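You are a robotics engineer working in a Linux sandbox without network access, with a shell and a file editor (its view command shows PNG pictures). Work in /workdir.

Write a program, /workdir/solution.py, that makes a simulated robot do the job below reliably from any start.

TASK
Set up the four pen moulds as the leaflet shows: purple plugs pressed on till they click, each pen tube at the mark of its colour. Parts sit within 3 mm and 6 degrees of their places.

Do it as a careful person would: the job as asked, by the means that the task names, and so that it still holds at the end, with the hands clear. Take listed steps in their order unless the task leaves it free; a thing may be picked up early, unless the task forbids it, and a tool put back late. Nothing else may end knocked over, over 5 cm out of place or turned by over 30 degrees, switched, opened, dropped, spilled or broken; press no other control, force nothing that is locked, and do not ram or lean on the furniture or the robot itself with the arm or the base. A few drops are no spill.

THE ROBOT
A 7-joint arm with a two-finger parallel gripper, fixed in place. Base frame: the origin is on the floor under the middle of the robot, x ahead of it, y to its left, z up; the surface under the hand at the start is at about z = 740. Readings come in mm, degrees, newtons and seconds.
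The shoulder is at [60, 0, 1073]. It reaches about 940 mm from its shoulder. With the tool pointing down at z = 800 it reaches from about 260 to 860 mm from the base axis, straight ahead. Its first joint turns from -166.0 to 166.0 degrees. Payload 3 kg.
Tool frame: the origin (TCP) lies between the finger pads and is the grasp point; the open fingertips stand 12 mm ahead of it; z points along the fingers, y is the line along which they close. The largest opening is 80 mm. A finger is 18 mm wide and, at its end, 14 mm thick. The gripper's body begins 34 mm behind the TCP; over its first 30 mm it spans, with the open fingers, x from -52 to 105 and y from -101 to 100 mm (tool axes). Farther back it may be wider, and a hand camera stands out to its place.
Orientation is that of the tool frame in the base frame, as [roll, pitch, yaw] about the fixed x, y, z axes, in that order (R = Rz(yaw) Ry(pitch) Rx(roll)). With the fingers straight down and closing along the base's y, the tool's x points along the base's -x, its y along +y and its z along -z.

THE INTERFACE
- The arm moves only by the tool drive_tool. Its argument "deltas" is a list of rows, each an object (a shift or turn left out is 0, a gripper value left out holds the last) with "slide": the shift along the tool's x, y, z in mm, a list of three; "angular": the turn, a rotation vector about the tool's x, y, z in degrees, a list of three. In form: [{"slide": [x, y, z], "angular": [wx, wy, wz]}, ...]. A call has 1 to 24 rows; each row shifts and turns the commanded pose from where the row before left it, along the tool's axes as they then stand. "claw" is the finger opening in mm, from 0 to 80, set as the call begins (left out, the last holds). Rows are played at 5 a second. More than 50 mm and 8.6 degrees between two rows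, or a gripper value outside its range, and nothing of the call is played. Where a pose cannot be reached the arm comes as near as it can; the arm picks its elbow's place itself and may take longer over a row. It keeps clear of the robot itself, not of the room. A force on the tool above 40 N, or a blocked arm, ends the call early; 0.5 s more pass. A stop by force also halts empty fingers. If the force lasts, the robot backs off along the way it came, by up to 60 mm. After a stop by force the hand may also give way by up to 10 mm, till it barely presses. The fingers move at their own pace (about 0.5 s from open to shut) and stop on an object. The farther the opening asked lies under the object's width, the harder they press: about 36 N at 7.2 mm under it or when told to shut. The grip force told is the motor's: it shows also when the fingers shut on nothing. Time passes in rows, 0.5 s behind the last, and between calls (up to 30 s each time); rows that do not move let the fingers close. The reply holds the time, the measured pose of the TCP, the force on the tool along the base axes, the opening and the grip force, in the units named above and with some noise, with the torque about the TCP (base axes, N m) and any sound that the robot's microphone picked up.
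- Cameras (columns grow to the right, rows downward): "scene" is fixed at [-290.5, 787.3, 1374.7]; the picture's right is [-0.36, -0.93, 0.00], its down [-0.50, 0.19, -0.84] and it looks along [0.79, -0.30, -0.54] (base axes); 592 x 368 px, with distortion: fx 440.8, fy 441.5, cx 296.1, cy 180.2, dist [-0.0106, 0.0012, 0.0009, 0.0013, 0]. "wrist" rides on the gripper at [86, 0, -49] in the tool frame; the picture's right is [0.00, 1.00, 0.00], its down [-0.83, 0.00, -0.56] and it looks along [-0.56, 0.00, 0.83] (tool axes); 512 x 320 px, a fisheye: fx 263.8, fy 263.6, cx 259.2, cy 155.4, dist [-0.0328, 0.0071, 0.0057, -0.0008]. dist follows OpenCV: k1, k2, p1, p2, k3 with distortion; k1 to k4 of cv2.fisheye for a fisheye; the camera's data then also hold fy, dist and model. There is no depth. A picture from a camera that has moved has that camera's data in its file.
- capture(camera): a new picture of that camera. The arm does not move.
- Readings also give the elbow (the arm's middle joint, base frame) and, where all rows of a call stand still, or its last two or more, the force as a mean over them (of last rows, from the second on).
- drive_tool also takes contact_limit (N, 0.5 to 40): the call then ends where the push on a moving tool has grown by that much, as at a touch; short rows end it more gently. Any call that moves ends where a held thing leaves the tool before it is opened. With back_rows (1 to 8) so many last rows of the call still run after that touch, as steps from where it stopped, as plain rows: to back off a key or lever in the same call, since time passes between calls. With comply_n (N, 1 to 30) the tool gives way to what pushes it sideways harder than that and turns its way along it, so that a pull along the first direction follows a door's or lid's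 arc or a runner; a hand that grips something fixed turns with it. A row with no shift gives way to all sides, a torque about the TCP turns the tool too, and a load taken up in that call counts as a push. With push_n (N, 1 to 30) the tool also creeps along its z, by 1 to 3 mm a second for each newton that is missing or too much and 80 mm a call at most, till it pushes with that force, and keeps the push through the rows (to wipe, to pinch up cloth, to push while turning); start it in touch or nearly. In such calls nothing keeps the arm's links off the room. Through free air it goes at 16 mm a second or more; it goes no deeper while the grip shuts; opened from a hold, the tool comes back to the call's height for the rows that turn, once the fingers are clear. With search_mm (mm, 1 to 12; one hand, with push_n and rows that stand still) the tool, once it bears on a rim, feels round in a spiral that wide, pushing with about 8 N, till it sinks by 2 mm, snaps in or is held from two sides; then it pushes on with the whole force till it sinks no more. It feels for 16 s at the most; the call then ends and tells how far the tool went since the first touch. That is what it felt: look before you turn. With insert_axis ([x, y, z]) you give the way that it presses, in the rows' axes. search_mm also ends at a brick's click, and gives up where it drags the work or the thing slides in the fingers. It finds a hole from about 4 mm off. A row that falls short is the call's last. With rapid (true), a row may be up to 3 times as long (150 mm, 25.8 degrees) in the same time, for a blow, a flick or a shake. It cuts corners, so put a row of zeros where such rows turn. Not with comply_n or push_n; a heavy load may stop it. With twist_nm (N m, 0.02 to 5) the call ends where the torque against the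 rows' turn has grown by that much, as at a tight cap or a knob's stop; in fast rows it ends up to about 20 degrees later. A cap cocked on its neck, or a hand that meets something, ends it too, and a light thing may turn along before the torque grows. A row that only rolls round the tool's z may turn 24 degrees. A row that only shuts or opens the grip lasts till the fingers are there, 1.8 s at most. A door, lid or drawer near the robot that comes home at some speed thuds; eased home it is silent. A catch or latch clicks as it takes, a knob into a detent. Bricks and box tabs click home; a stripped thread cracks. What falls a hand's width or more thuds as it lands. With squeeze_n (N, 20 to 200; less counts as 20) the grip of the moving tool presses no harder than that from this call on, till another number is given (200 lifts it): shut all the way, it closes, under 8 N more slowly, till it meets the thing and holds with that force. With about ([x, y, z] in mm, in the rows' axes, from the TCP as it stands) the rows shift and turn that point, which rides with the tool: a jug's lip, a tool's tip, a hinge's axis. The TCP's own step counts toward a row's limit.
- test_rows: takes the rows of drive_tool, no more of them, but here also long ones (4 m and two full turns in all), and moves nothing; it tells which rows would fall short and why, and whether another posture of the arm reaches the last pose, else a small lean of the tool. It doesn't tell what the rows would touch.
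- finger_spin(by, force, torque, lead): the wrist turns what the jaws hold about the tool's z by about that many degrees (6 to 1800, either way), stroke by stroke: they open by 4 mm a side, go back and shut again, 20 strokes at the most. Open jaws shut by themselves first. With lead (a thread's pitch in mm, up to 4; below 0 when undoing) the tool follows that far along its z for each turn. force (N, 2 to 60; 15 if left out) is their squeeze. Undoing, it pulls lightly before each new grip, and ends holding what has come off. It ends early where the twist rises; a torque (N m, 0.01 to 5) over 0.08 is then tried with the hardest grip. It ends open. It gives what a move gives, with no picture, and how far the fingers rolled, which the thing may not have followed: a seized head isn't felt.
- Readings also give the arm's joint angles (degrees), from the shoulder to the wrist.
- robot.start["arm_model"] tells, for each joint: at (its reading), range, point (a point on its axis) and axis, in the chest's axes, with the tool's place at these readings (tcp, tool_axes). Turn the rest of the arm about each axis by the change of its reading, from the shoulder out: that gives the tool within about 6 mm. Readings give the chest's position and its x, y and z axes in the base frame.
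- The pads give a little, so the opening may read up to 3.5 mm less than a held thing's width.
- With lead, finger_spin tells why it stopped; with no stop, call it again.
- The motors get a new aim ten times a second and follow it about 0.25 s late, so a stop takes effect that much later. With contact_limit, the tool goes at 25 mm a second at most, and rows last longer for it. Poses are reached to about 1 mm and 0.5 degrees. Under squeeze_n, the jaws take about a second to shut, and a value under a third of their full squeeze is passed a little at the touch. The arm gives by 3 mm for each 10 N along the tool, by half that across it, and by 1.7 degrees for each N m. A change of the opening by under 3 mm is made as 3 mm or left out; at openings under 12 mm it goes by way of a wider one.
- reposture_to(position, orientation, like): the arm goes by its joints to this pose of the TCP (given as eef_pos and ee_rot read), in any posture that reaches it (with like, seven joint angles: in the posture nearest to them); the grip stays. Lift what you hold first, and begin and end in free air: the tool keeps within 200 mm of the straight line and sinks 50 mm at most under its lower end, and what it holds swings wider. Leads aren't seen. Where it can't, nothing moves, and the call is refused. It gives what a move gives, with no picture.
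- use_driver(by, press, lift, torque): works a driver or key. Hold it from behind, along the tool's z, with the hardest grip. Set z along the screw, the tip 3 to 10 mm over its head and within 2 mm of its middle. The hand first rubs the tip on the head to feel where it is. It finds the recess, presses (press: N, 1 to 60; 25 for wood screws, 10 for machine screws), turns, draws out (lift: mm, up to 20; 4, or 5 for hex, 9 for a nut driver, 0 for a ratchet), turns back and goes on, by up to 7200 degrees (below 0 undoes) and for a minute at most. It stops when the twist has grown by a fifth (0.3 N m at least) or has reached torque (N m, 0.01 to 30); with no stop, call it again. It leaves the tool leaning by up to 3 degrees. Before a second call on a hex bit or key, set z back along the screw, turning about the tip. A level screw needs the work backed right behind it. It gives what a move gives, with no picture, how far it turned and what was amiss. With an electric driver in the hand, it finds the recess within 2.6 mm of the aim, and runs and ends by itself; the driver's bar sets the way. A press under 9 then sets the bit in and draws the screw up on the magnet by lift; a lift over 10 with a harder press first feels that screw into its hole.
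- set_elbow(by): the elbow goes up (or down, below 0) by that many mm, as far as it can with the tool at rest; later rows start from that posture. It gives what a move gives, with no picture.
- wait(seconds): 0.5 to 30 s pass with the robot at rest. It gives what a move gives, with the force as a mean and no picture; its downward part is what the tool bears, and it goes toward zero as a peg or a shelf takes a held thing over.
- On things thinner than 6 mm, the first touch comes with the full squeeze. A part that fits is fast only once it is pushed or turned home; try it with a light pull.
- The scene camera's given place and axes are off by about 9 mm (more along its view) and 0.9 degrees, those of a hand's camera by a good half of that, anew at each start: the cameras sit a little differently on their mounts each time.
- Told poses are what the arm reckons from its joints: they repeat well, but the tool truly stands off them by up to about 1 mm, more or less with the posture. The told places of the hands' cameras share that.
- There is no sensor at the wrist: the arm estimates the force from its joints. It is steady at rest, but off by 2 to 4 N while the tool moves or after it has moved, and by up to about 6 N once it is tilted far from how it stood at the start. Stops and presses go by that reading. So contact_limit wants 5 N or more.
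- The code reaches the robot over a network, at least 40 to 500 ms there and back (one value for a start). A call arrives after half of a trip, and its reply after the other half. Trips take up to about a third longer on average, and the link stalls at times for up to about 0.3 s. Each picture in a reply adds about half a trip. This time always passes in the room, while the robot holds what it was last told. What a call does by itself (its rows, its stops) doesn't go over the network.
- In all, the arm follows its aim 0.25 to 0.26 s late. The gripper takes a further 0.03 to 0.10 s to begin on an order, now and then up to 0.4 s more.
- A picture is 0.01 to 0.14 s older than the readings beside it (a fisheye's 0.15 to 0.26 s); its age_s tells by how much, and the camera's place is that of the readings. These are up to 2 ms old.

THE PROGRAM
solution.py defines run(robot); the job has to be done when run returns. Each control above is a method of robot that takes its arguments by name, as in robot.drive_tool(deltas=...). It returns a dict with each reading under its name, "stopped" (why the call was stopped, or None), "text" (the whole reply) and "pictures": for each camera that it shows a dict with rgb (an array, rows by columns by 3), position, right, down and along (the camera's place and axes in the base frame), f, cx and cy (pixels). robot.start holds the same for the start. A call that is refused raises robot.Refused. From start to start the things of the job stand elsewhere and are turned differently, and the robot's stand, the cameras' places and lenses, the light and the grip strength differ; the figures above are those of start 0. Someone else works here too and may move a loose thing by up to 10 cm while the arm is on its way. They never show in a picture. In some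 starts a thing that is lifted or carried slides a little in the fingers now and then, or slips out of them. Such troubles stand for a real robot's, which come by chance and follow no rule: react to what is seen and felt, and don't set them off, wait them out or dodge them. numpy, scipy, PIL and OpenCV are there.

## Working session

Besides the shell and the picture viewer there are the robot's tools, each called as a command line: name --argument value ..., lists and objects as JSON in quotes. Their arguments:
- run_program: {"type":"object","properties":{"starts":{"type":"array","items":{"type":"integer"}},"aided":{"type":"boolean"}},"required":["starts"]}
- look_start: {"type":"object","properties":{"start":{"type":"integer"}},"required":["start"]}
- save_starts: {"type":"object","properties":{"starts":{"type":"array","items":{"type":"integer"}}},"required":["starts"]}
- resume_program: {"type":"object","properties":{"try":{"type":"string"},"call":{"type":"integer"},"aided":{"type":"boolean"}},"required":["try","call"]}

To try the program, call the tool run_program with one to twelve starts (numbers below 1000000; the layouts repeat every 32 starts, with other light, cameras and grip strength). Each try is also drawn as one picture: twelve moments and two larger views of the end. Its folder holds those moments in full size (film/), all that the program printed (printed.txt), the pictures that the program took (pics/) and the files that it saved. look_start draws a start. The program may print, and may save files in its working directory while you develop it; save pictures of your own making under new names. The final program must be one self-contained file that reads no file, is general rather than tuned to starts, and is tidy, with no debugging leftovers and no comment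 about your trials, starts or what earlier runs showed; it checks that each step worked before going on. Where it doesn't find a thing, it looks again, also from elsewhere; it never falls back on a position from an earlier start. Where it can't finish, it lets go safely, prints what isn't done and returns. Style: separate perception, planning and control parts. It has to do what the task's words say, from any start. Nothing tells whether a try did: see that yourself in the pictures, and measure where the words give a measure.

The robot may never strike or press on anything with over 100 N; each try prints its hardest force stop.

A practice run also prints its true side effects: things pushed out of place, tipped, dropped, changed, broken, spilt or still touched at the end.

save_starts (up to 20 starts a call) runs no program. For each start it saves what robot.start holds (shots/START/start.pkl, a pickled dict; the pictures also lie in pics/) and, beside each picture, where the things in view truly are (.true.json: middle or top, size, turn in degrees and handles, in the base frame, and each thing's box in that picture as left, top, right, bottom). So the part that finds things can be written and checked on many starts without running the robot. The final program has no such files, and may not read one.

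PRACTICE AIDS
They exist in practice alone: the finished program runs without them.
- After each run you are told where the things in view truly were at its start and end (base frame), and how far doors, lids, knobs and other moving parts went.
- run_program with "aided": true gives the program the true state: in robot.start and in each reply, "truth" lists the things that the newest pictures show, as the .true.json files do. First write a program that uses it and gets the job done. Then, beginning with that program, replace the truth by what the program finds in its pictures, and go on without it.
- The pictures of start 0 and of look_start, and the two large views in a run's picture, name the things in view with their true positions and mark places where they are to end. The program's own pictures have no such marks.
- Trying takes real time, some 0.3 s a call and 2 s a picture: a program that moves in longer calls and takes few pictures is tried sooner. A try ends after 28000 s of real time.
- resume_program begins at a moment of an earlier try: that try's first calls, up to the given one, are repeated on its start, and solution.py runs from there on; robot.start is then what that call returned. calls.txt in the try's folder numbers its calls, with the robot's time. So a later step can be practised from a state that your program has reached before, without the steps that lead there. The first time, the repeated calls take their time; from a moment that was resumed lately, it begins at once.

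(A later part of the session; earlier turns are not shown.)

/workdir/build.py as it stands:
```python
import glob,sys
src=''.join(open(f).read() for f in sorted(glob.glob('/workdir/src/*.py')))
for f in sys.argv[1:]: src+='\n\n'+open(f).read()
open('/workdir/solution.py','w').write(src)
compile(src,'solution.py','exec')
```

run_program --starts '[66,67,68,69,70,71,72,73,74,75,76,77]'

```text
start 66: the program ran to its end; ended at 1085 s after 553 calls; force stops 0; side effects: none; picture: runs/027_start66/film.png
truly, at the start (base frame, mm): pen mould base middle [555.0, -35.0, 765.0], turned 6.0 degrees; pen tube middle [560.0, 308.0, 782.0], turned 77.0 degrees; top stopper middle [679.0, -372.0, 747.0], turned 84.0 degrees; clear sleeve middle [477.0, -377.0, 792.0], turned 179.0 degrees; pen tube middle [530.0, 408.0, 748.0], turned 179.0 degrees; top stopper middle [616.0, -403.0, 764.0], turned -17.0 degrees; clear sleeve middle [514.0, -433.0, 792.0], turned -33.0 degrees; pen tube middle [632.0, 278.0, 782.0], turned 37.0 degrees; top stopper middle [706.0, -260.0, 752.0], turned 27.0 degrees; clear sleeve middle [548.0, -167.0, 792.0], turned 147.0 degrees; pen tube middle [522.0, 280.0, 782.0], turned -45.0 degrees; top stopper middle [432.0, -206.0, 748.0], turned 91.0 degrees; clear sleeve middle [746.0, -455.0, 755.0], turned -136.0 degrees; foot plug middle [481.0, 232.0, 769.0], turned -90.0 degrees; foot plug middle [500.0, 153.0, 769.0], turned -52.0 degrees; foot plug middle [588.0, 211.0, 769.0], turned -174.0 degrees
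truly, at the end (base frame, mm): pen mould base middle [556.0, -35.0, 765.0], turned 6.0 degrees; pen tube middle [463.0, -37.0, 822.0], turned 83.0 degrees; top stopper middle [586.0, -24.0, 854.0], turned -96.0 degrees; clear sleeve middle [462.0, -37.0, 823.0], turned -176.0 degrees; pen tube middle [524.0, -30.0, 822.0], turned 140.0 degrees; top stopper middle [463.0, -36.0, 854.0], turned -56.0 degrees; clear sleeve middle [524.0, -30.0, 823.0], turned -28.0 degrees; pen tube middle [586.0, -24.0, 822.0], turned 45.0 degrees; top stopper middle [524.0, -30.0, 854.0], turned 33.0 degrees; clear sleeve middle [647.0, -17.0, 823.0], turned 153.0 degrees; pen tube middle [647.0, -17.0, 822.0], turned -39.0 degrees; top stopper middle [647.0, -17.0, 854.0], turned -8.0 degrees; clear sleeve middle [586.0, -24.0, 823.0], turned 163.0 degrees; foot plug middle [524.0, -30.0, 789.0], turned 85.0 degrees; foot plug middle [462.0, -37.0, 789.0], turned -46.0 degrees; foot plug middle [647.0, -17.0, 789.0], turned 111.0 degrees
All four moulds are set up.

start 67: the program ran to its end; ended at 1109 s after 670 calls; force stops 0; side effects: none; picture: runs/027_start67/film.png
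truly, at the start (base frame, mm): pen mould base middle [516.0, 293.0, 766.0], turned 129.0 degrees; pen tube middle [368.0, 684.0, 782.0], turned -52.0 degrees; top stopper middle [810.0, 132.0, 764.0], turned -18.0 degrees; clear sleeve middle [937.0, 16.0, 754.0], turned -135.0 degrees; pen tube middle [261.0, 577.0, 782.0], turned -71.0 degrees; top stopper middle [850.0, 45.0, 764.0], turned 69.0 degrees; clear sleeve middle [852.0, 158.0, 792.0], turned -112.0 degrees; pen tube middle [444.0, 607.0, 782.0], turned 3.0 degrees; top stopper middle [732.0, 277.0, 764.0], turned -124.0 degrees; clear sleeve middle [778.0, 25.0, 792.0], turned -47.0 degrees; pen tube middle [360.0, 488.0, 782.0], turned -138.0 degrees; top stopper middle [881.0, 124.0, 764.0], turned 169.0 degrees; clear sleeve middle [739.0, 97.0, 792.0], turned -64.0 degrees; foot plug middle [412.0, 516.0, 769.0], turned 44.0 degrees; foot plug middle [427.0, 457.0, 769.0], turned -76.0 degrees; foot plug middle [458.0, 560.0, 769.0], turned 44.0 degrees
truly, at the end (base frame, mm): pen mould base middle [516.0, 293.0, 766.0], turned 129.0 degrees; pen tube middle [565.0, 213.0, 821.0], turned -117.0 degrees; top stopper middle [485.0, 308.0, 854.0], turned -29.0 degrees; clear sleeve middle [487.0, 310.0, 823.0], turned -23.0 degrees; pen tube middle [526.0, 261.0, 822.0], turned -120.0 degrees; top stopper middle [524.0, 259.0, 853.0], turned 20.0 degrees; clear sleeve middle [448.0, 358.0, 824.0], turned 26.0 degrees; pen tube middle [487.0, 310.0, 822.0], turned -48.0 degrees; top stopper middle [563.0, 212.0, 853.0], turned 81.0 degrees; clear sleeve middle [526.0, 261.0, 823.0], turned -96.0 degrees; pen tube middle [448.0, 357.0, 823.0], turned 172.0 degrees; top stopper middle [445.0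, 356.0, 854.0], turned 75.0 degrees; clear sleeve middle [565.0, 213.0, 822.0], turned -129.0 degrees; foot plug middle [528.0, 263.0, 789.0], turned -20.0 degrees; foot plug middle [567.0, 215.0, 789.0], turned -35.0 degrees; foot plug middle [450.0, 359.0, 790.0], turned -36.0 degrees
Setback: the part has slipped out of the fingers.
Setback: the part has slipped out of the fingers.
All four moulds are set up.

start 68: the program ran to its end; ended at 977 s after 557 calls; force stops 0; side effects: none; picture: runs/027_start68/film.png
truly, at the start (base frame, mm): pen mould base middle [466.0, 474.0, 767.0], turned -156.0 degrees; pen tube middle [260.0, 742.0, 782.0], turned -45.0 degrees; top stopper middle [599.0, 254.0, 764.0], turned 166.0 degrees; clear sleeve middle [770.0, 47.0, 754.0], turned -135.0 degrees; pen tube middle [185.0, 699.0, 782.0], turned 103.0 degrees; top stopper middle [512.0, 294.0, 764.0], turned 81.0 degrees; clear sleeve middle [787.0, 289.0, 792.0], turned -160.0 degrees; pen tube middle [305.0, 697.0, 782.0], turned -45.0 degrees; top stopper middle [692.0, 437.0, 752.0], turned -104.0 degrees; clear sleeve middle [752.0, 149.0, 792.0], turned -172.0 degrees; pen tube middle [268.0, 684.0, 782.0], turned -12.0 degrees; top stopper middle [572.0, 297.0, 764.0], turned -149.0 degrees; clear sleeve middle [655.0, 193.0, 792.0], turned -113.0 degrees; foot plug middle [277.0, 513.0, 769.0], turned -106.0 degrees; foot plug middle [371.0, 564.0, 769.0], turned -133.0 degrees; foot plug middle [377.0, 655.0, 769.0], turned -61.0 degrees
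truly, at the end (base frame, mm): pen mould base middle [466.0, 475.0, 767.0], turned -156.0 degrees; pen tube middle [555.0, 506.0, 824.0], turned -51.0 degrees; top stopper middle [498.0, 481.0, 856.0], turned 10.0 degrees; clear sleeve middle [442.0, 455.0, 825.0], turned 176.0 degrees; pen tube middle [498.0, 481.0, 824.0], turned 97.0 degrees; top stopper middle [555.0, 507.0, 856.0], turned 76.0 degrees; clear sleeve middle [384.0, 429.0, 825.0], turned -167.0 degrees; pen tube middle [441.0, 455.0, 824.0], turned -51.0 degrees; top stopper middle [385.0, 430.0, 856.0], turned -111.0 degrees; clear sleeve middle [555.0, 506.0, 825.0], turned -179.0 degrees; pen tube middle [385.0, 430.0, 824.0], turned -18.0 degrees; top stopper middle [441.0, 456.0, 856.0], turned -154.0 degrees; clear sleeve middle [498.0, 481.0, 825.0], turned -120.0 degrees; foot plug middle [554.0, 506.0, 791.0], turned -111.0 degrees; foot plug middle [498.0, 481.0, 791.0], turned -139.0 degrees; foot plug middle [385.0, 430.0, 791.0], turned -157.0 degrees
All four moulds are set up.

start 69: the program ran to its end; ended at 1532 s after 815 calls; force stops 0; side effects: none; picture: runs/027_start69/film.png
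truly, at the start (base frame, mm): pen mould base middle [629.0, 2.0, 767.0], turned -73.0 degrees; pen tube middle [666.0, 342.0, 782.0], turned 37.0 degrees; top stopper middle [518.0, -357.0, 764.0], turned -112.0 degrees; clear sleeve middle [534.0, -253.0, 792.0], turned 179.0 degrees; pen tube middle [530.0, 338.0, 782.0], turned 154.0 degrees; top stopper middle [761.0, -215.0, 747.0], turned 83.0 degrees; clear sleeve middle [658.0, -409.0, 792.0], turned 168.0 degrees; pen tube middle [610.0, 318.0, 782.0], turned -143.0 degrees; top stopper middle [737.0, -127.0, 752.0], turned 86.0 degrees; clear sleeve middle [551.0, -186.0, 792.0], turned 107.0 degrees; pen tube middle [563.0, 321.0, 782.0], turned 22.0 degrees; top stopper middle [510.0, 28.0, 764.0], turned 162.0 degrees; clear sleeve middle [761.0, -340.0, 754.0], turned 91.0 degrees; foot plug middle [547.0, 247.0, 769.0], turned -68.0 degrees; foot plug middle [551.0, 178.0, 769.0], turned 50.0 degrees; foot plug middle [658.0, 255.0, 769.0], turned 0.0 degrees
truly, at the end (base frame, mm): pen mould base middle [629.0, 2.0, 767.0], turned -73.0 degrees; pen tube middle [610.0, 93.0, 824.0], turned 10.0 degrees; top stopper middle [628.0, 33.0, 856.0], turned -170.0 degrees; clear sleeve middle [628.0, 33.0, 825.0], turned 151.0 degrees; pen tube middle [628.0, 33.0, 824.0], turned 127.0 degrees; top stopper middle [663.0, -85.0, 856.0], turned 6.0 degrees; clear sleeve middle [663.0, -85.0, 825.0], turned -172.0 degrees; pen tube middle [646.0, -26.0, 824.0], turned 174.0 degrees; top stopper middle [646.0, -26.0, 856.0], turned 43.0 degrees; clear sleeve middle [610.0, 93.0, 825.0], turned 78.0 degrees; pen tube middle [664.0, -85.0, 824.0], turned -23.0 degrees; top stopper middle [610.0, 93.0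, 856.0], turned 134.0 degrees; clear sleeve middle [646.0, -26.0, 825.0], turned -91.0 degrees; foot plug middle [628.0, 34.0, 791.0], turned -142.0 degrees; foot plug middle [610.0, 93.0, 791.0], turned 26.0 degrees; foot plug middle [664.0, -85.0, 791.0], turned -119.0 degrees
Setback: the part has slipped out of the fingers.
Setback: no stopper could be taken.
Setback: no stopper could be taken.
Setback: no stopper could be taken.
Setback: no stopper could be taken.
Setback: the part has slipped out of the fingers.
All four moulds are set up.

start 70: the program ran to its end; ended at 1031 s after 582 calls; force stops 0; side effects: none; picture: runs/027_start70/film.png
truly, at the start (base frame, mm): pen mould base middle [471.0, 509.0, 766.0], turned -150.0 degrees; pen tube middle [191.0, 775.0, 782.0], turned 103.0 degrees; top stopper middle [790.0, 311.0, 747.0], turned 136.0 degrees; clear sleeve middle [547.0, 361.0, 792.0], turned -70.0 degrees; pen tube middle [115.0, 733.0, 770.0], turned -176.0 degrees; top stopper middle [834.0, 219.0, 747.0], turned 52.0 degrees; clear sleeve middle [678.0, 221.0, 792.0], turned -19.0 degrees; pen tube middle [266.0, 706.0, 782.0], turned -46.0 degrees; top stopper middle [615.0, 419.0, 764.0], turned 145.0 degrees; clear sleeve middle [578.0, 265.0, 792.0], turned -145.0 degrees; pen tube middle [192.0, 622.0, 782.0], turned 138.0 degrees; top stopper middle [525.0, 421.0, 764.0], turned -78.0 degrees; clear sleeve middle [715.0, 310.0, 792.0], turned 165.0 degrees; foot plug middle [258.0, 652.0, 769.0], turned -136.0 degrees; foot plug middle [228.0, 537.0, 763.0], turned -56.0 degrees; foot plug middle [320.0, 681.0, 769.0], turned 45.0 degrees
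truly, at the end (base frame, mm): pen mould base middle [471.0, 510.0, 766.0], turned -150.0 degrees; pen tube middle [556.0, 551.0, 822.0], turned 89.0 degrees; top stopper middle [395.0, 457.0, 856.0], turned 153.0 degrees; clear sleeve middle [502.0, 520.0, 824.0], turned -70.0 degrees; pen tube middle [502.0, 519.0, 823.0], turned -178.0 degrees; top stopper middle [450.0, 488.0, 855.0], turned -32.0 degrees; clear sleeve middle [396.0, 457.0, 825.0], turned -31.0 degrees; pen tube middle [449.0, 488.0, 823.0], turned -46.0 degrees; top stopper middle [503.0, 519.0, 854.0], turned 115.0 degrees; clear sleeve middle [556.0, 551.0, 823.0], turned -160.0 degrees; pen tube middle [395.0, 457.0, 824.0], turned 139.0 degrees; top stopper middle [557.0, 551.0, 853.0], turned 162.0 degrees; clear sleeve middle [449.0, 488.0, 824.0], turned 166.0 degrees; foot plug middle [395.0, 456.0, 791.0], turned -136.0 degrees; foot plug middle [449.0, 487.0, 790.0], turned 100.0 degrees; foot plug middle [502.0, 519.0, 790.0], turned 90.0 degrees
Setback: the part has slipped out of the fingers.
All four moulds are set up.

start 71: the program ran to its end; ended at 963 s after 537 calls; force stops 0; side effects: none; picture: runs/027_start71/film.png
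truly, at the start (base frame, mm): pen mould base middle [559.0, -12.0, 766.0], turned 26.0 degrees; pen tube middle [674.0, 387.0, 782.0], turned 132.0 degrees; top stopper middle [537.0, -304.0, 764.0], turned 61.0 degrees; clear sleeve middle [619.0, -337.0, 792.0], turned 67.0 degrees; pen tube middle [531.0, 458.0, 748.0], turned 2.0 degrees; top stopper middle [554.0, -171.0, 764.0], turned -52.0 degrees; clear sleeve middle [627.0, -471.0, 755.0], turned 0.0 degrees; pen tube middle [638.0, 326.0, 782.0], turned -19.0 degrees; top stopper middle [743.0, -139.0, 752.0], turned 127.0 degrees; clear sleeve middle [747.0, -201.0, 755.0], turned 93.0 degrees; pen tube middle [594.0, 321.0, 782.0], turned -90.0 degrees; top stopper middle [517.0, -178.0, 764.0], turned -142.0 degrees; clear sleeve middle [536.0, -358.0, 792.0], turned 51.0 degrees; foot plug middle [492.0, 219.0, 763.0], turned -153.0 degrees; foot plug middle [493.0, 152.0, 764.0], turned -88.0 degrees; foot plug middle [640.0, 246.0, 769.0], turned -151.0 degrees
truly, at the end (base frame, mm): pen mould base middle [559.0, -12.0, 766.0], turned 26.0 degrees; pen tube middle [471.0, -45.0, 822.0], turned 144.0 degrees; top stopper middle [582.0, 10.0, 855.0], turned -48.0 degrees; clear sleeve middle [471.0, -45.0, 823.0], turned 78.0 degrees; pen tube middle [527.0, -18.0, 822.0], turned -140.0 degrees; top stopper middle [527.0, -18.0, 854.0], turned -41.0 degrees; clear sleeve middle [639.0, 36.0, 825.0], turned 21.0 degrees; pen tube middle [582.0, 9.0, 823.0], turned -7.0 degrees; top stopper middle [638.0, 36.0, 856.0], turned 138.0 degrees; clear sleeve middle [582.0, 9.0, 824.0], turned -50.0 degrees; pen tube middle [639.0, 36.0, 824.0], turned -79.0 degrees; top stopper middle [471.0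, -44.0, 853.0], turned -131.0 degrees; clear sleeve middle [526.0, -18.0, 823.0], turned 62.0 degrees; foot plug middle [639.0, 36.0, 791.0], turned 62.0 degrees; foot plug middle [583.0, 9.0, 790.0], turned 134.0 degrees; foot plug middle [527.0, -18.0, 789.0], turned 115.0 degrees
All four moulds are set up.

start 72: the program ran to its end; ended at 1146 s after 589 calls; force stops 0; side effects: none; picture: runs/027_start72/film.png
truly, at the start (base frame, mm): pen mould base middle [370.0, 522.0, 767.0], turned -45.0 degrees; pen tube middle [158.0, 844.0, 782.0], turned -45.0 degrees; top stopper middle [330.0, 385.0, 747.0], turned 134.0 degrees; clear sleeve middle [458.0, 259.0, 755.0], turned -45.0 degrees; pen tube middle [132.0, 786.0, 782.0], turned -71.0 degrees; top stopper middle [542.0, 264.0, 764.0], turned -171.0 degrees; clear sleeve middle [606.0, 275.0, 792.0], turned 171.0 degrees; pen tube middle [219.0, 816.0, 782.0], turned -79.0 degrees; top stopper middle [584.0, 519.0, 752.0], turned -81.0 degrees; clear sleeve middle [754.0, 390.0, 755.0], turned 131.0 degrees; pen tube middle [81.0, 663.0, 748.0], turned -46.0 degrees; top stopper middle [679.0, 206.0, 747.0], turned 50.0 degrees; clear sleeve middle [557.0, 151.0, 754.0], turned 138.0 degrees; foot plug middle [205.0, 706.0, 769.0], turned 45.0 degrees; foot plug middle [209.0, 634.0, 769.0], turned -45.0 degrees; foot plug middle [250.0, 752.0, 769.0], turned 45.0 degrees
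truly, at the end (base frame, mm): pen mould base middle [370.0, 523.0, 767.0], turned -45.0 degrees; pen tube middle [310.0, 594.0, 824.0], turned -30.0 degrees; top stopper middle [397.0, 506.0, 856.0], turned -111.0 degrees; clear sleeve middle [398.0, 507.0, 825.0], turned 101.0 degrees; pen tube middle [354.0, 550.0, 824.0], turned -26.0 degrees; top stopper middle [310.0, 594.0, 856.0], turned 143.0 degrees; clear sleeve middle [310.0, 594.0, 825.0], turned -128.0 degrees; pen tube middle [397.0, 506.0, 824.0], turned -49.0 degrees; top stopper middle [353.0, 551.0, 856.0], turned -36.0 degrees; clear sleeve middle [441.0, 463.0, 825.0], turned -3.0 degrees; pen tube middle [441.0, 463.0, 824.0], turned 120.0 degrees; top stopper middle [441.0, 463.0, 856.0], turned 147.0 degrees; clear sleeve middle [354.0, 550.0, 825.0], turned -135.0 degrees; foot plug middle [354.0, 550.0, 791.0], turned 56.0 degrees; foot plug middle [310.0, 594.0, 791.0], turned 12.0 degrees; foot plug middle [441.0, 463.0, 791.0], turned 60.0 degrees
Setback: the part has slipped out of the fingers.
All four moulds are set up.

start 73: the program ran to its end; ended at 964 s after 548 calls; force stops 0; side effects: none; picture: runs/027_start73/film.png
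truly, at the start (base frame, mm): pen mould base middle [568.0, -176.0, 766.0], turned -11.0 degrees; pen tube middle [620.0, 125.0, 782.0], turned 14.0 degrees; top stopper middle [456.0, -307.0, 764.0], turned -89.0 degrees; clear sleeve middle [544.0, -486.0, 792.0], turned -77.0 degrees; pen tube middle [486.0, 146.0, 782.0], turned -66.0 degrees; top stopper middle [661.0, -478.0, 752.0], turned 141.0 degrees; clear sleeve middle [492.0, -529.0, 792.0], turned 158.0 degrees; pen tube middle [612.0, 88.0, 782.0], turned -118.0 degrees; top stopper middle [648.0, -273.0, 764.0], turned -78.0 degrees; clear sleeve middle [627.0, -525.0, 792.0], turned 99.0 degrees; pen tube middle [559.0, 78.0, 782.0], turned -55.0 degrees; top stopper middle [508.0, -372.0, 764.0], turned -66.0 degrees; clear sleeve middle [494.0, -464.0, 792.0], turned -99.0 degrees; foot plug middle [453.0, 12.0, 769.0], turned 96.0 degrees; foot plug middle [510.0, -41.0, 769.0], turned -21.0 degrees; foot plug middle [602.0, 46.0, 769.0], turned 0.0 degrees
truly, at the end (base frame, mm): pen mould base middle [569.0, -177.0, 766.0], turned -11.0 degrees; pen tube middle [480.0, -151.0, 824.0], turned 2.0 degrees; top stopper middle [663.0, -187.0, 853.0], turned 43.0 degrees; clear sleeve middle [602.0, -175.0, 824.0], turned -88.0 degrees; pen tube middle [541.0, -163.0, 823.0], turned -78.0 degrees; top stopper middle [541.0, -163.0, 855.0], turned -111.0 degrees; clear sleeve middle [541.0, -163.0, 824.0], turned 147.0 degrees; pen tube middle [602.0, -175.0, 823.0], turned -175.0 degrees; top stopper middle [481.0, -151.0, 855.0], turned -150.0 degrees; clear sleeve middle [663.0, -187.0, 823.0], turned 88.0 degrees; pen tube middle [663.0, -187.0, 822.0], turned -67.0 degrees; top stopper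 middle [602.0, -175.0, 854.0], turned 27.0 degrees; clear sleeve middle [480.0, -151.0, 825.0], turned 129.0 degrees; foot plug middle [480.0, -151.0, 791.0], turned 115.0 degrees; foot plug middle [540.0, -163.0, 790.0], turned -48.0 degrees; foot plug middle [601.0, -175.0, 790.0], turned -116.0 degrees
Setback: the stopper is not where it was.
All four moulds are set up.

start 74: the program ran to its end; ended at 1288 s after 679 calls; force stops 0; side effects: none; picture: runs/027_start74/film.png
truly, at the start (base frame, mm): pen mould base middle [582.0, 381.0, 767.0], turned -45.0 degrees; pen tube middle [333.0, 713.0, 782.0], turned -74.0 degrees; top stopper middle [533.0, 293.0, 747.0], turned -44.0 degrees; clear sleeve middle [909.0, 170.0, 792.0], turned 109.0 degrees; pen tube middle [307.0, 743.0, 748.0], turned -141.0 degrees; top stopper middle [822.0, 61.0, 764.0], turned -122.0 degrees; clear sleeve middle [786.0, 167.0, 792.0], turned -73.0 degrees; pen tube middle [393.0, 642.0, 782.0], turned -166.0 degrees; top stopper middle [674.0, 457.0, 764.0], turned -24.0 degrees; clear sleeve middle [880.0, 328.0, 754.0], turned 135.0 degrees; pen tube middle [318.0, 566.0, 782.0], turned -113.0 degrees; top stopper middle [846.0, 165.0, 764.0], turned -26.0 degrees; clear sleeve middle [632.0, 136.0, 755.0], turned 136.0 degrees; foot plug middle [362.0, 540.0, 769.0], turned -94.0 degrees; foot plug middle [462.0, 520.0, 769.0], turned 45.0 degrees; foot plug middle [420.0, 602.0, 769.0], turned -143.0 degrees
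truly, at the end (base frame, mm): pen mould base middle [582.0, 381.0, 767.0], turned -45.0 degrees; pen tube middle [522.0, 452.0, 824.0], turned -120.0 degrees; top stopper middle [609.0, 365.0, 856.0], turned -121.0 degrees; clear sleeve middle [566.0, 409.0, 825.0], turned -44.0 degrees; pen tube middle [566.0, 409.0, 824.0], turned -180.0 degrees; top stopper middle [522.0, 452.0, 856.0], turned 178.0 degrees; clear sleeve middle [523.0, 453.0, 825.0], turned 77.0 degrees; pen tube middle [610.0, 365.0, 824.0], turned 148.0 degrees; top stopper middle [566.0, 408.0, 856.0], turned 134.0 degrees; clear sleeve middle [653.0, 321.0, 825.0], turned 57.0 degrees; pen tube middle [654.0, 320.0, 824.0], turned -174.0 degrees; top stopper middle [653.0, 320.0, 856.0], turned 34.0 degrees; clear sleeve middle [610.0, 364.0, 825.0], turned -9.0 degrees; foot plug middle [522.0, 452.0, 791.0], turned -50.0 degrees; foot plug middle [566.0, 409.0, 791.0], turned -30.0 degrees; foot plug middle [610.0, 365.0, 791.0], turned -101.0 degrees
Setback: the part has slipped out of the fingers.
Setback: the part has slipped out of the fingers.
All four moulds are set up.

start 75: the program ran to its end; ended at 970 s after 575 calls; force stops 0; side effects: none; picture: runs/027_start75/film.png
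truly, at the start (base frame, mm): pen mould base middle [391.0, 434.0, 765.0], turned -150.0 degrees; pen tube middle [275.0, 745.0, 782.0], turned -45.0 degrees; top stopper middle [666.0, 228.0, 764.0], turned -159.0 degrees; clear sleeve middle [427.0, 293.0, 755.0], turned -46.0 degrees; pen tube middle [168.0, 742.0, 748.0], turned -138.0 degrees; top stopper middle [650.0, 136.0, 752.0], turned -47.0 degrees; clear sleeve middle [661.0, 51.0, 755.0], turned -46.0 degrees; pen tube middle [256.0, 702.0, 782.0], turned -166.0 degrees; top stopper middle [562.0, 456.0, 764.0], turned 24.0 degrees; clear sleeve middle [777.0, 230.0, 792.0], turned -151.0 degrees; pen tube middle [249.0, 587.0, 782.0], turned 147.0 degrees; top stopper middle [727.0, 135.0, 764.0], turned -22.0 degrees; clear sleeve middle [691.0, 171.0, 792.0], turned 90.0 degrees; foot plug middle [322.0, 607.0, 769.0], turned 45.0 degrees; foot plug middle [328.0, 529.0, 769.0], turned 68.0 degrees; foot plug middle [359.0, 667.0, 769.0], turned 179.0 degrees
truly, at the end (base frame, mm): pen mould base middle [391.0, 434.0, 765.0], turned -150.0 degrees; pen tube middle [475.0, 473.0, 824.0], turned -45.0 degrees; top stopper middle [313.0, 381.0, 852.0], turned 126.0 degrees; clear sleeve middle [367.0, 411.0, 823.0], turned 139.0 degrees; pen tube middle [421.0, 442.0, 823.0], turned -166.0 degrees; top stopper middle [367.0, 411.0, 853.0], turned 177.0 degrees; clear sleeve middle [314.0, 381.0, 822.0], turned -105.0 degrees; pen tube middle [367.0, 412.0, 822.0], turned -166.0 degrees; top stopper middle [475.0, 473.0, 855.0], turned -57.0 degrees; clear sleeve middle [421.0, 442.0, 824.0], turned -151.0 degrees; pen tube middle [313.0, 381.0, 821.0], turned 148.0 degrees; top stopper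 middle [421.0, 442.0, 854.0], turned 83.0 degrees; clear sleeve middle [475.0, 473.0, 825.0], turned 90.0 degrees; foot plug middle [421.0, 443.0, 790.0], turned 30.0 degrees; foot plug middle [475.0, 473.0, 791.0], turned 8.0 degrees; foot plug middle [314.0, 381.0, 788.0], turned 120.0 degrees
Setback: the sleeve has swung round in the fingers.
All four moulds are set up.

start 76: the program ran to its end; ended at 898 s after 528 calls; force stops 0; side effects: none; picture: runs/027_start76/film.png
truly, at the start (base frame, mm): pen mould base middle [453.0, 408.0, 766.0], turned -142.0 degrees; pen tube middle [327.0, 701.0, 782.0], turned -18.0 degrees; top stopper middle [722.0, 38.0, 747.0], turned 128.0 degrees; clear sleeve middle [530.0, 170.0, 755.0], turned -44.0 degrees; pen tube middle [209.0, 593.0, 782.0], turned -3.0 degrees; top stopper middle [670.0, 192.0, 764.0], turned 23.0 degrees; clear sleeve middle [632.0, 231.0, 792.0], turned 136.0 degrees; pen tube middle [344.0, 657.0, 782.0], turned -45.0 degrees; top stopper middle [611.0, 481.0, 752.0], turned 97.0 degrees; clear sleeve middle [667.0, 48.0, 755.0], turned 132.0 degrees; pen tube middle [299.0, 612.0, 782.0], turned -45.0 degrees; top stopper middle [769.0, 88.0, 764.0], turned -79.0 degrees; clear sleeve middle [855.0, 199.0, 792.0], turned 84.0 degrees; foot plug middle [277.0, 550.0, 769.0], turned 168.0 degrees; foot plug middle [301.0, 467.0, 763.0], turned -48.0 degrees; foot plug middle [364.0, 573.0, 769.0], turned -77.0 degrees
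truly, at the end (base frame, mm): pen mould base middle [454.0, 408.0, 766.0], turned -142.0 degrees; pen tube middle [531.0, 459.0, 824.0], turned -25.0 degrees; top stopper middle [385.0, 344.0, 853.0], turned 89.0 degrees; clear sleeve middle [434.0, 382.0, 823.0], turned 0.0 degrees; pen tube middle [483.0, 421.0, 823.0], turned -9.0 degrees; top stopper middle [433.0, 382.0, 854.0], turned 151.0 degrees; clear sleeve middle [532.0, 459.0, 825.0], turned 129.0 degrees; pen tube middle [434.0, 382.0, 822.0], turned -82.0 degrees; top stopper middle [483.0, 421.0, 855.0], turned 90.0 degrees; clear sleeve middle [385.0, 344.0, 823.0], turned -146.0 degrees; pen tube middle [385.0, 344.0, 822.0], turned -52.0 degrees; top stopper middle [531.0, 459.0, 855.0], turned -86.0 degrees; clear sleeve middle [483.0, 421.0, 824.0], turned 108.0 degrees; foot plug middle [532.0, 459.0, 791.0], turned 116.0 degrees; foot plug middle [385.0, 345.0, 789.0], turned -43.0 degrees; foot plug middle [483.0, 421.0, 790.0], turned -129.0 degrees
All four moulds are set up.

start 77: the program ran to its end; ended at 1441 s after 663 calls; force stops 0; side effects: none; picture: runs/027_start77/film.png
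truly, at the start (base frame, mm): pen mould base middle [553.0, 412.0, 766.0], turned -132.0 degrees; pen tube middle [246.0, 747.0, 782.0], turned -98.0 degrees; top stopper middle [801.0, 300.0, 747.0], turned -38.0 degrees; clear sleeve middle [673.0, 60.0, 754.0], turned -10.0 degrees; pen tube middle [135.0, 718.0, 782.0], turned -164.0 degrees; top stopper middle [347.0, 428.0, 752.0], turned -93.0 degrees; clear sleeve middle [558.0, 265.0, 792.0], turned -31.0 degrees; pen tube middle [274.0, 728.0, 782.0], turned -45.0 degrees; top stopper middle [539.0, 563.0, 747.0], turned -50.0 degrees; clear sleeve middle [721.0, 340.0, 792.0], turned -170.0 degrees; pen tube middle [183.0, 649.0, 782.0], turned -19.0 degrees; top stopper middle [687.0, 249.0, 764.0], turned 112.0 degrees; clear sleeve middle [682.0, 184.0, 792.0], turned -89.0 degrees; foot plug middle [217.0, 571.0, 769.0], turned -96.0 degrees; foot plug middle [256.0, 507.0, 763.0], turned -86.0 degrees; foot plug middle [320.0, 681.0, 769.0], turned 45.0 degrees
truly, at the end (base frame, mm): pen mould base middle [553.0, 412.0, 766.0], turned -132.0 degrees; pen tube middle [621.0, 476.0, 822.0], turned -95.0 degrees; top stopper middle [497.0, 339.0, 855.0], turned -22.0 degrees; clear sleeve middle [496.0, 338.0, 825.0], turned 63.0 degrees; pen tube middle [580.0, 430.0, 823.0], turned -161.0 degrees; top stopper middle [580.0, 431.0, 854.0], turned -89.0 degrees; clear sleeve middle [579.0, 430.0, 824.0], turned -58.0 degrees; pen tube middle [538.0, 384.0, 823.0], turned -117.0 degrees; top stopper middle [538.0, 384.0, 855.0], turned 23.0 degrees; clear sleeve middle [622.0, 476.0, 823.0], turned 149.0 degrees; pen tube middle [497.0, 338.0, 824.0], turned -17.0 degrees; top stopper middle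 [621.0, 477.0, 853.0], turned 115.0 degrees; clear sleeve middle [538.0, 384.0, 824.0], turned -87.0 degrees; foot plug middle [621.0, 476.0, 789.0], turned -108.0 degrees; foot plug middle [496.0, 338.0, 791.0], turned -80.0 degrees; foot plug middle [538.0, 384.0, 790.0], turned 108.0 degrees
All four moulds are set up.
```

```bash
cd /workdir; python3 build.py dbg.py
```

```text
(no output)
```

run_program --starts '[69,77]' --aided true

```text
start 69: the program ran to its end; ended at 1019 s after 567 calls; force stops 0; side effects: none; picture: runs/028_start69/film.png
truly, at the start (base frame, mm): pen mould base middle [629.0, 2.0, 767.0], turned -73.0 degrees; pen tube middle [666.0, 342.0, 782.0], turned 37.0 degrees; top stopper middle [518.0, -357.0, 764.0], turned -112.0 degrees; clear sleeve middle [534.0, -253.0, 792.0], turned 179.0 degrees; pen tube middle [530.0, 338.0, 782.0], turned 154.0 degrees; top stopper middle [761.0, -215.0, 747.0], turned 83.0 degrees; clear sleeve middle [658.0, -409.0, 792.0], turned 168.0 degrees; pen tube middle [610.0, 318.0, 782.0], turned -143.0 degrees; top stopper middle [737.0, -127.0, 752.0], turned 86.0 degrees; clear sleeve middle [551.0, -186.0, 792.0], turned 107.0 degrees; pen tube middle [563.0, 321.0, 782.0], turned 22.0 degrees; top stopper middle [510.0, 28.0, 764.0], turned 162.0 degrees; clear sleeve middle [761.0, -340.0, 754.0], turned 91.0 degrees; foot plug middle [547.0, 247.0, 769.0], turned -68.0 degrees; foot plug middle [551.0, 178.0, 769.0], turned 50.0 degrees; foot plug middle [658.0, 255.0, 769.0], turned 0.0 degrees
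truly, at the end (base frame, mm): pen mould base middle [629.0, 2.0, 767.0], turned -74.0 degrees; pen tube middle [610.0, 93.0, 824.0], turned 10.0 degrees; top stopper middle [628.0, 33.0, 856.0], turned -170.0 degrees; clear sleeve middle [628.0, 33.0, 825.0], turned 151.0 degrees; pen tube middle [628.0, 34.0, 824.0], turned 126.0 degrees; top stopper middle [663.0, -86.0, 856.0], turned -102.0 degrees; clear sleeve middle [646.0, -26.0, 825.0], turned 124.0 degrees; pen tube middle [646.0, -26.0, 824.0], turned 174.0 degrees; top stopper middle [646.0, -26.0, 856.0], turned 43.0 degrees; clear sleeve middle [611.0, 93.0, 825.0], turned 78.0 degrees; pen tube middle [663.0, -86.0, 824.0], turned -23.0 degrees; top stopper middle [610.0, 93.0, 856.0], turned 133.0 degrees; clear sleeve middle [663.0, -86.0, 825.0], turned 0.0 degrees; foot plug middle [628.0, 34.0, 791.0], turned -142.0 degrees; foot plug middle [610.0, 93.0, 791.0], turned 22.0 degrees; foot plug middle [663.0, -85.0, 791.0], turned -119.0 degrees
Setback: the part has slipped out of the fingers.
All four moulds are set up.
real 567s cpu 65s sim 1019s calls 567 pics 125

start 77: the program ran to its end; ended at 2216 s after 1067 calls; force stops 0; side effects: none; picture: runs/028_start77/film.png
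truly, at the start (base frame, mm): pen mould base middle [553.0, 412.0, 766.0], turned -132.0 degrees; pen tube middle [246.0, 747.0, 782.0], turned -98.0 degrees; top stopper middle [801.0, 300.0, 747.0], turned -38.0 degrees; clear sleeve middle [673.0, 60.0, 754.0], turned -10.0 degrees; pen tube middle [135.0, 718.0, 782.0], turned -164.0 degrees; top stopper middle [347.0, 428.0, 752.0], turned -93.0 degrees; clear sleeve middle [558.0, 265.0, 792.0], turned -31.0 degrees; pen tube middle [274.0, 728.0, 782.0], turned -45.0 degrees; top stopper middle [539.0, 563.0, 747.0], turned -50.0 degrees; clear sleeve middle [721.0, 340.0, 792.0], turned -170.0 degrees; pen tube middle [183.0, 649.0, 782.0], turned -19.0 degrees; top stopper middle [687.0, 249.0, 764.0], turned 112.0 degrees; clear sleeve middle [682.0, 184.0, 792.0], turned -89.0 degrees; foot plug middle [217.0, 571.0, 769.0], turned -96.0 degrees; foot plug middle [256.0, 507.0, 763.0], turned -86.0 degrees; foot plug middle [320.0, 681.0, 769.0], turned 45.0 degrees
truly, at the end (base frame, mm): pen mould base middle [553.0, 412.0, 766.0], turned -132.0 degrees; pen tube middle [622.0, 477.0, 822.0], turned -95.0 degrees; top stopper middle [539.0, 385.0, 855.0], turned 25.0 degrees; clear sleeve middle [673.0, 60.0, 754.0], turned -10.0 degrees; pen tube middle [581.0, 431.0, 823.0], turned -161.0 degrees; top stopper middle [581.0, 431.0, 854.0], turned -88.0 degrees; clear sleeve middle [558.0, 265.0, 792.0], turned -31.0 degrees; pen tube middle [539.0, 384.0, 823.0], turned -117.0 degrees; top stopper middle [525.0, 659.0, 748.0], turned 25.0 degrees; clear sleeve middle [398.0, 466.0, 792.0], turned 144.0 degrees; pen tube middle [497.0, 339.0, 824.0], turned -16.0 degrees; top stopper middle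 [623.0, 477.0, 853.0], turned 115.0 degrees; clear sleeve middle [683.0, 185.0, 792.0], turned -89.0 degrees; foot plug middle [622.0, 476.0, 789.0], turned -108.0 degrees; foot plug middle [497.0, 338.0, 791.0], turned -81.0 degrees; foot plug middle [539.0, 384.0, 790.0], turned 108.0 degrees
Setback: the stopper is not where it was.
Setback: no stopper could be taken.
Setback: no stopper could be taken.
Setback: no stopper could be taken.
Setback: no stopper could be taken.
Setback: no stopper could be taken.
Setback: no stopper could be taken.
Setback: no stopper could be taken.
Setback: no stopper could be taken.
Setback: no stopper could be taken.
Not done: blue mould: stopper; red mould: sleeve; yellow mould: sleeve; green mould: sleeve; blue mould: sleeve
real 1081s cpu 236s sim 2215s calls 1067 pics 303
```

View /workdir/runs/027_start69/film.png

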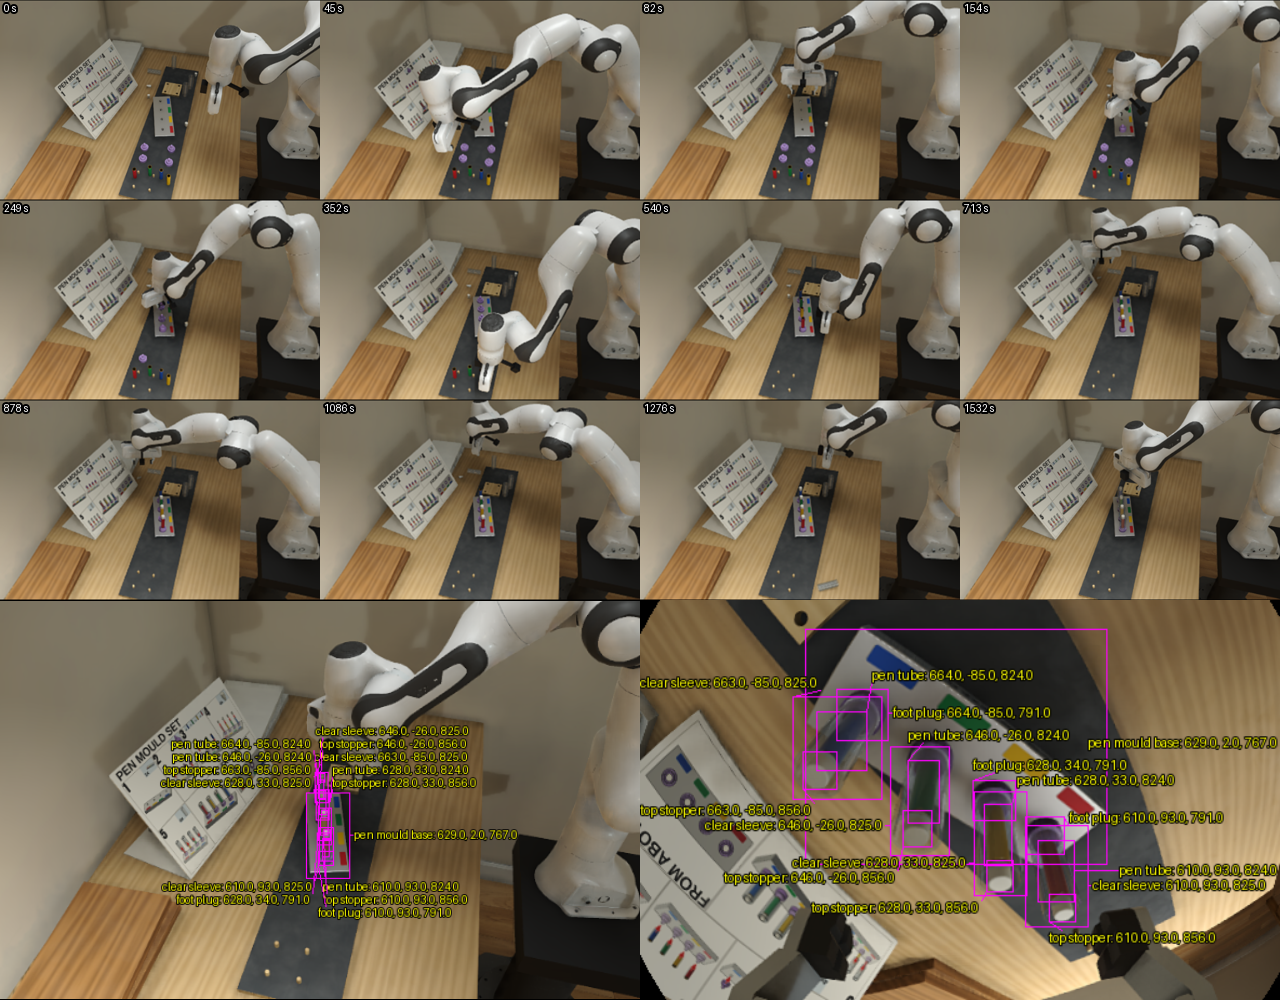

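```bash
cd /workdir; grep "TASK\|TROUBLE\|STOCK\|again" runs/028_start77/log.txt | awk '$1>650' | cut -c1-190 | head -60
```

```text
  685 c330 TASK stopper tilt 0 at [-108.   49.] r549 -> 1 slant 0 lean 0/0 cost 0.1+0.0+-0.0 open 25
  699 c336    again v73 stopper 1.03 [-0.3  0.1 -0.2] tilt 0 err [-0.6 -1.  -0.1] tilt 0
  732 c354 TASK stopper tilt 90 at [125.   9.] r780 -> None slant 120 lean 29/30 cost 0.1+0.7+0.2 open 25
  750 c363    again v79 stopper 1.13 [ 0.4  0.4 -0.3] tilt 91 err [-0.9 -1.5  0.1] tilt 91
  768 c372    again v82 stopper 0.91 [-2.  -1.3 -0.3] tilt 91 err [-1.2 -0.8  0.1] tilt 91
  768 c372 TASK stopper tilt 90 at [122.  10.] r777 -> None slant 120 lean 29/30 cost 0.1+0.7+0.2 open 25
  786 c378    again v84 stopper 0.37 [0.1 0.6 0.3] tilt 91 err [ 12.9 -96.2  -0.7] tilt 91
  786 c378 TROUBLE the stopper is not where it was
  810 c389    again v87 stopper 0.34 [110.7  68.3   0.2] tilt 91 err [123.4 -28.5  -0.7] tilt 91
  870 c422 STOCK v98 st0.83 sl0.92 sl0.81 sl0.80 sl0.74
  916 c446 STOCK v106 st0.82 sl1.02 sl0.95 sl0.82 sl0.75
  916 c446 TASK sleeve tilt 0 at [  94. -277.] r796 -> None slant 0 lean 0/0 cost 0.0+0.0+0.0 open 39
  945 c455    again v109 stopper 1.06 [ 0.6  0.5 -0.2] tilt 91 err [-0.8 -1.5  0. ] tilt 91
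  945 c455 TASK sleeve tilt 0 at [  94. -277.] r796 -> None slant 0 lean 0/0 cost 0.0+0.0+0.0 open 39
  960 c461    again v111 sleeve 1.24 [-0.   0.1 -0.1] tilt 0 err [-0.8 -0.4 -0.6] tilt 0
 1007 c480    again v114 sleeve 1.30 [-0.3  0.3 -1.1] tilt 0 err [-0.1 -0.1 -0.7] tilt 0
 1007 c480 TASK stopper tilt 90 at [ 121. -362.] r854 -> None slant -97 lean 6/7 cost 0.1+0.0+0.0 open 25
 1024 c486    again v116 stopper 1.04 [-0.4 -0.6  0.1] tilt 91 err [-1.2 -2.1  0.1] tilt 91
 1078 c505    again v119 stopper 0.79 [-1.1 -1.5 -0.7] tilt 91 err [ 0.  -0.6  0.1] tilt 91
 1078 c505 TASK stopper tilt 90 at [-158.  239.] r555 -> 2 slant -67 lean 23/67 cost 0.2+0.2+0.9 open 25
 1098 c512    again v121 stopper 0.85 [0.7 0.9 0.2] tilt 91 err [0.7 0.3 0.3] tilt 91
 1188 c553 TASK None
 1248 c586 STOCK v142 sl1.02 sl0.96 sl0.78 sl0.70
 1295 c610 STOCK v150 sl1.07 sl1.04 sl0.95 sl0.77
 1295 c610 TROUBLE no stopper could be taken
 1295 c610 TASK None
 1363 c643 STOCK v161 sl0.97 sl0.94 sl0.81 sl0.78
 1408 c667 STOCK v169 sl1.07 sl1.02 sl0.95 sl0.82
 1408 c667 TROUBLE no stopper could be taken
 1408 c667 TASK None
 1475 c700 STOCK v180 sl1.00 sl0.90 sl0.77 sl0.76
 1522 c724 STOCK v188 sl1.05 sl1.05 sl0.94 sl0.82
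 1522 c724 TROUBLE no stopper could be taken
 1522 c724 TASK None
 1591 c757 STOCK v199 sl0.99 sl0.94 sl0.80 sl0.78
 1638 c781 STOCK v207 sl1.04 sl1.03 sl0.93 sl0.84
 1638 c781 TROUBLE no stopper could be taken
 1638 c781 TASK None
 1705 c814 STOCK v218 sl0.97 sl0.96 sl0.80 sl0.76
 1752 c838 STOCK v226 sl1.09 sl1.04 sl0.95 sl0.84
 1752 c838 TROUBLE no stopper could be taken
 1752 c838 TASK None
 1819 c871 STOCK v237 sl0.97 sl0.91 sl0.79 sl0.78
 1866 c895 STOCK v245 sl1.05 sl1.04 sl0.97 sl0.82
 1866 c895 TROUBLE no stopper could be taken
 1866 c895 TASK None
 1933 c928 STOCK v256 sl1.00 sl0.97 sl0.80 sl0.78
 1984 c952 STOCK v264 sl1.11 sl1.08 sl0.96 sl0.79
 1984 c952 TROUBLE no stopper could be taken
 1984 c952 TASK None
 2054 c986 STOCK v275 sl1.01 sl0.97 sl0.78 sl0.77
 2100 c1010 STOCK v283 sl1.08 sl1.06 sl0.96 sl0.82
 2100 c1010 TROUBLE no stopper could be taken
 2100 c1010 TASK None
 2168 c1043 STOCK v294 sl0.96 sl0.96 sl0.79 sl0.72
 2215 c1067 STOCK v302 sl1.07 sl1.05 sl0.98 sl0.77
 2215 c1067 TROUBLE no stopper could be taken
```

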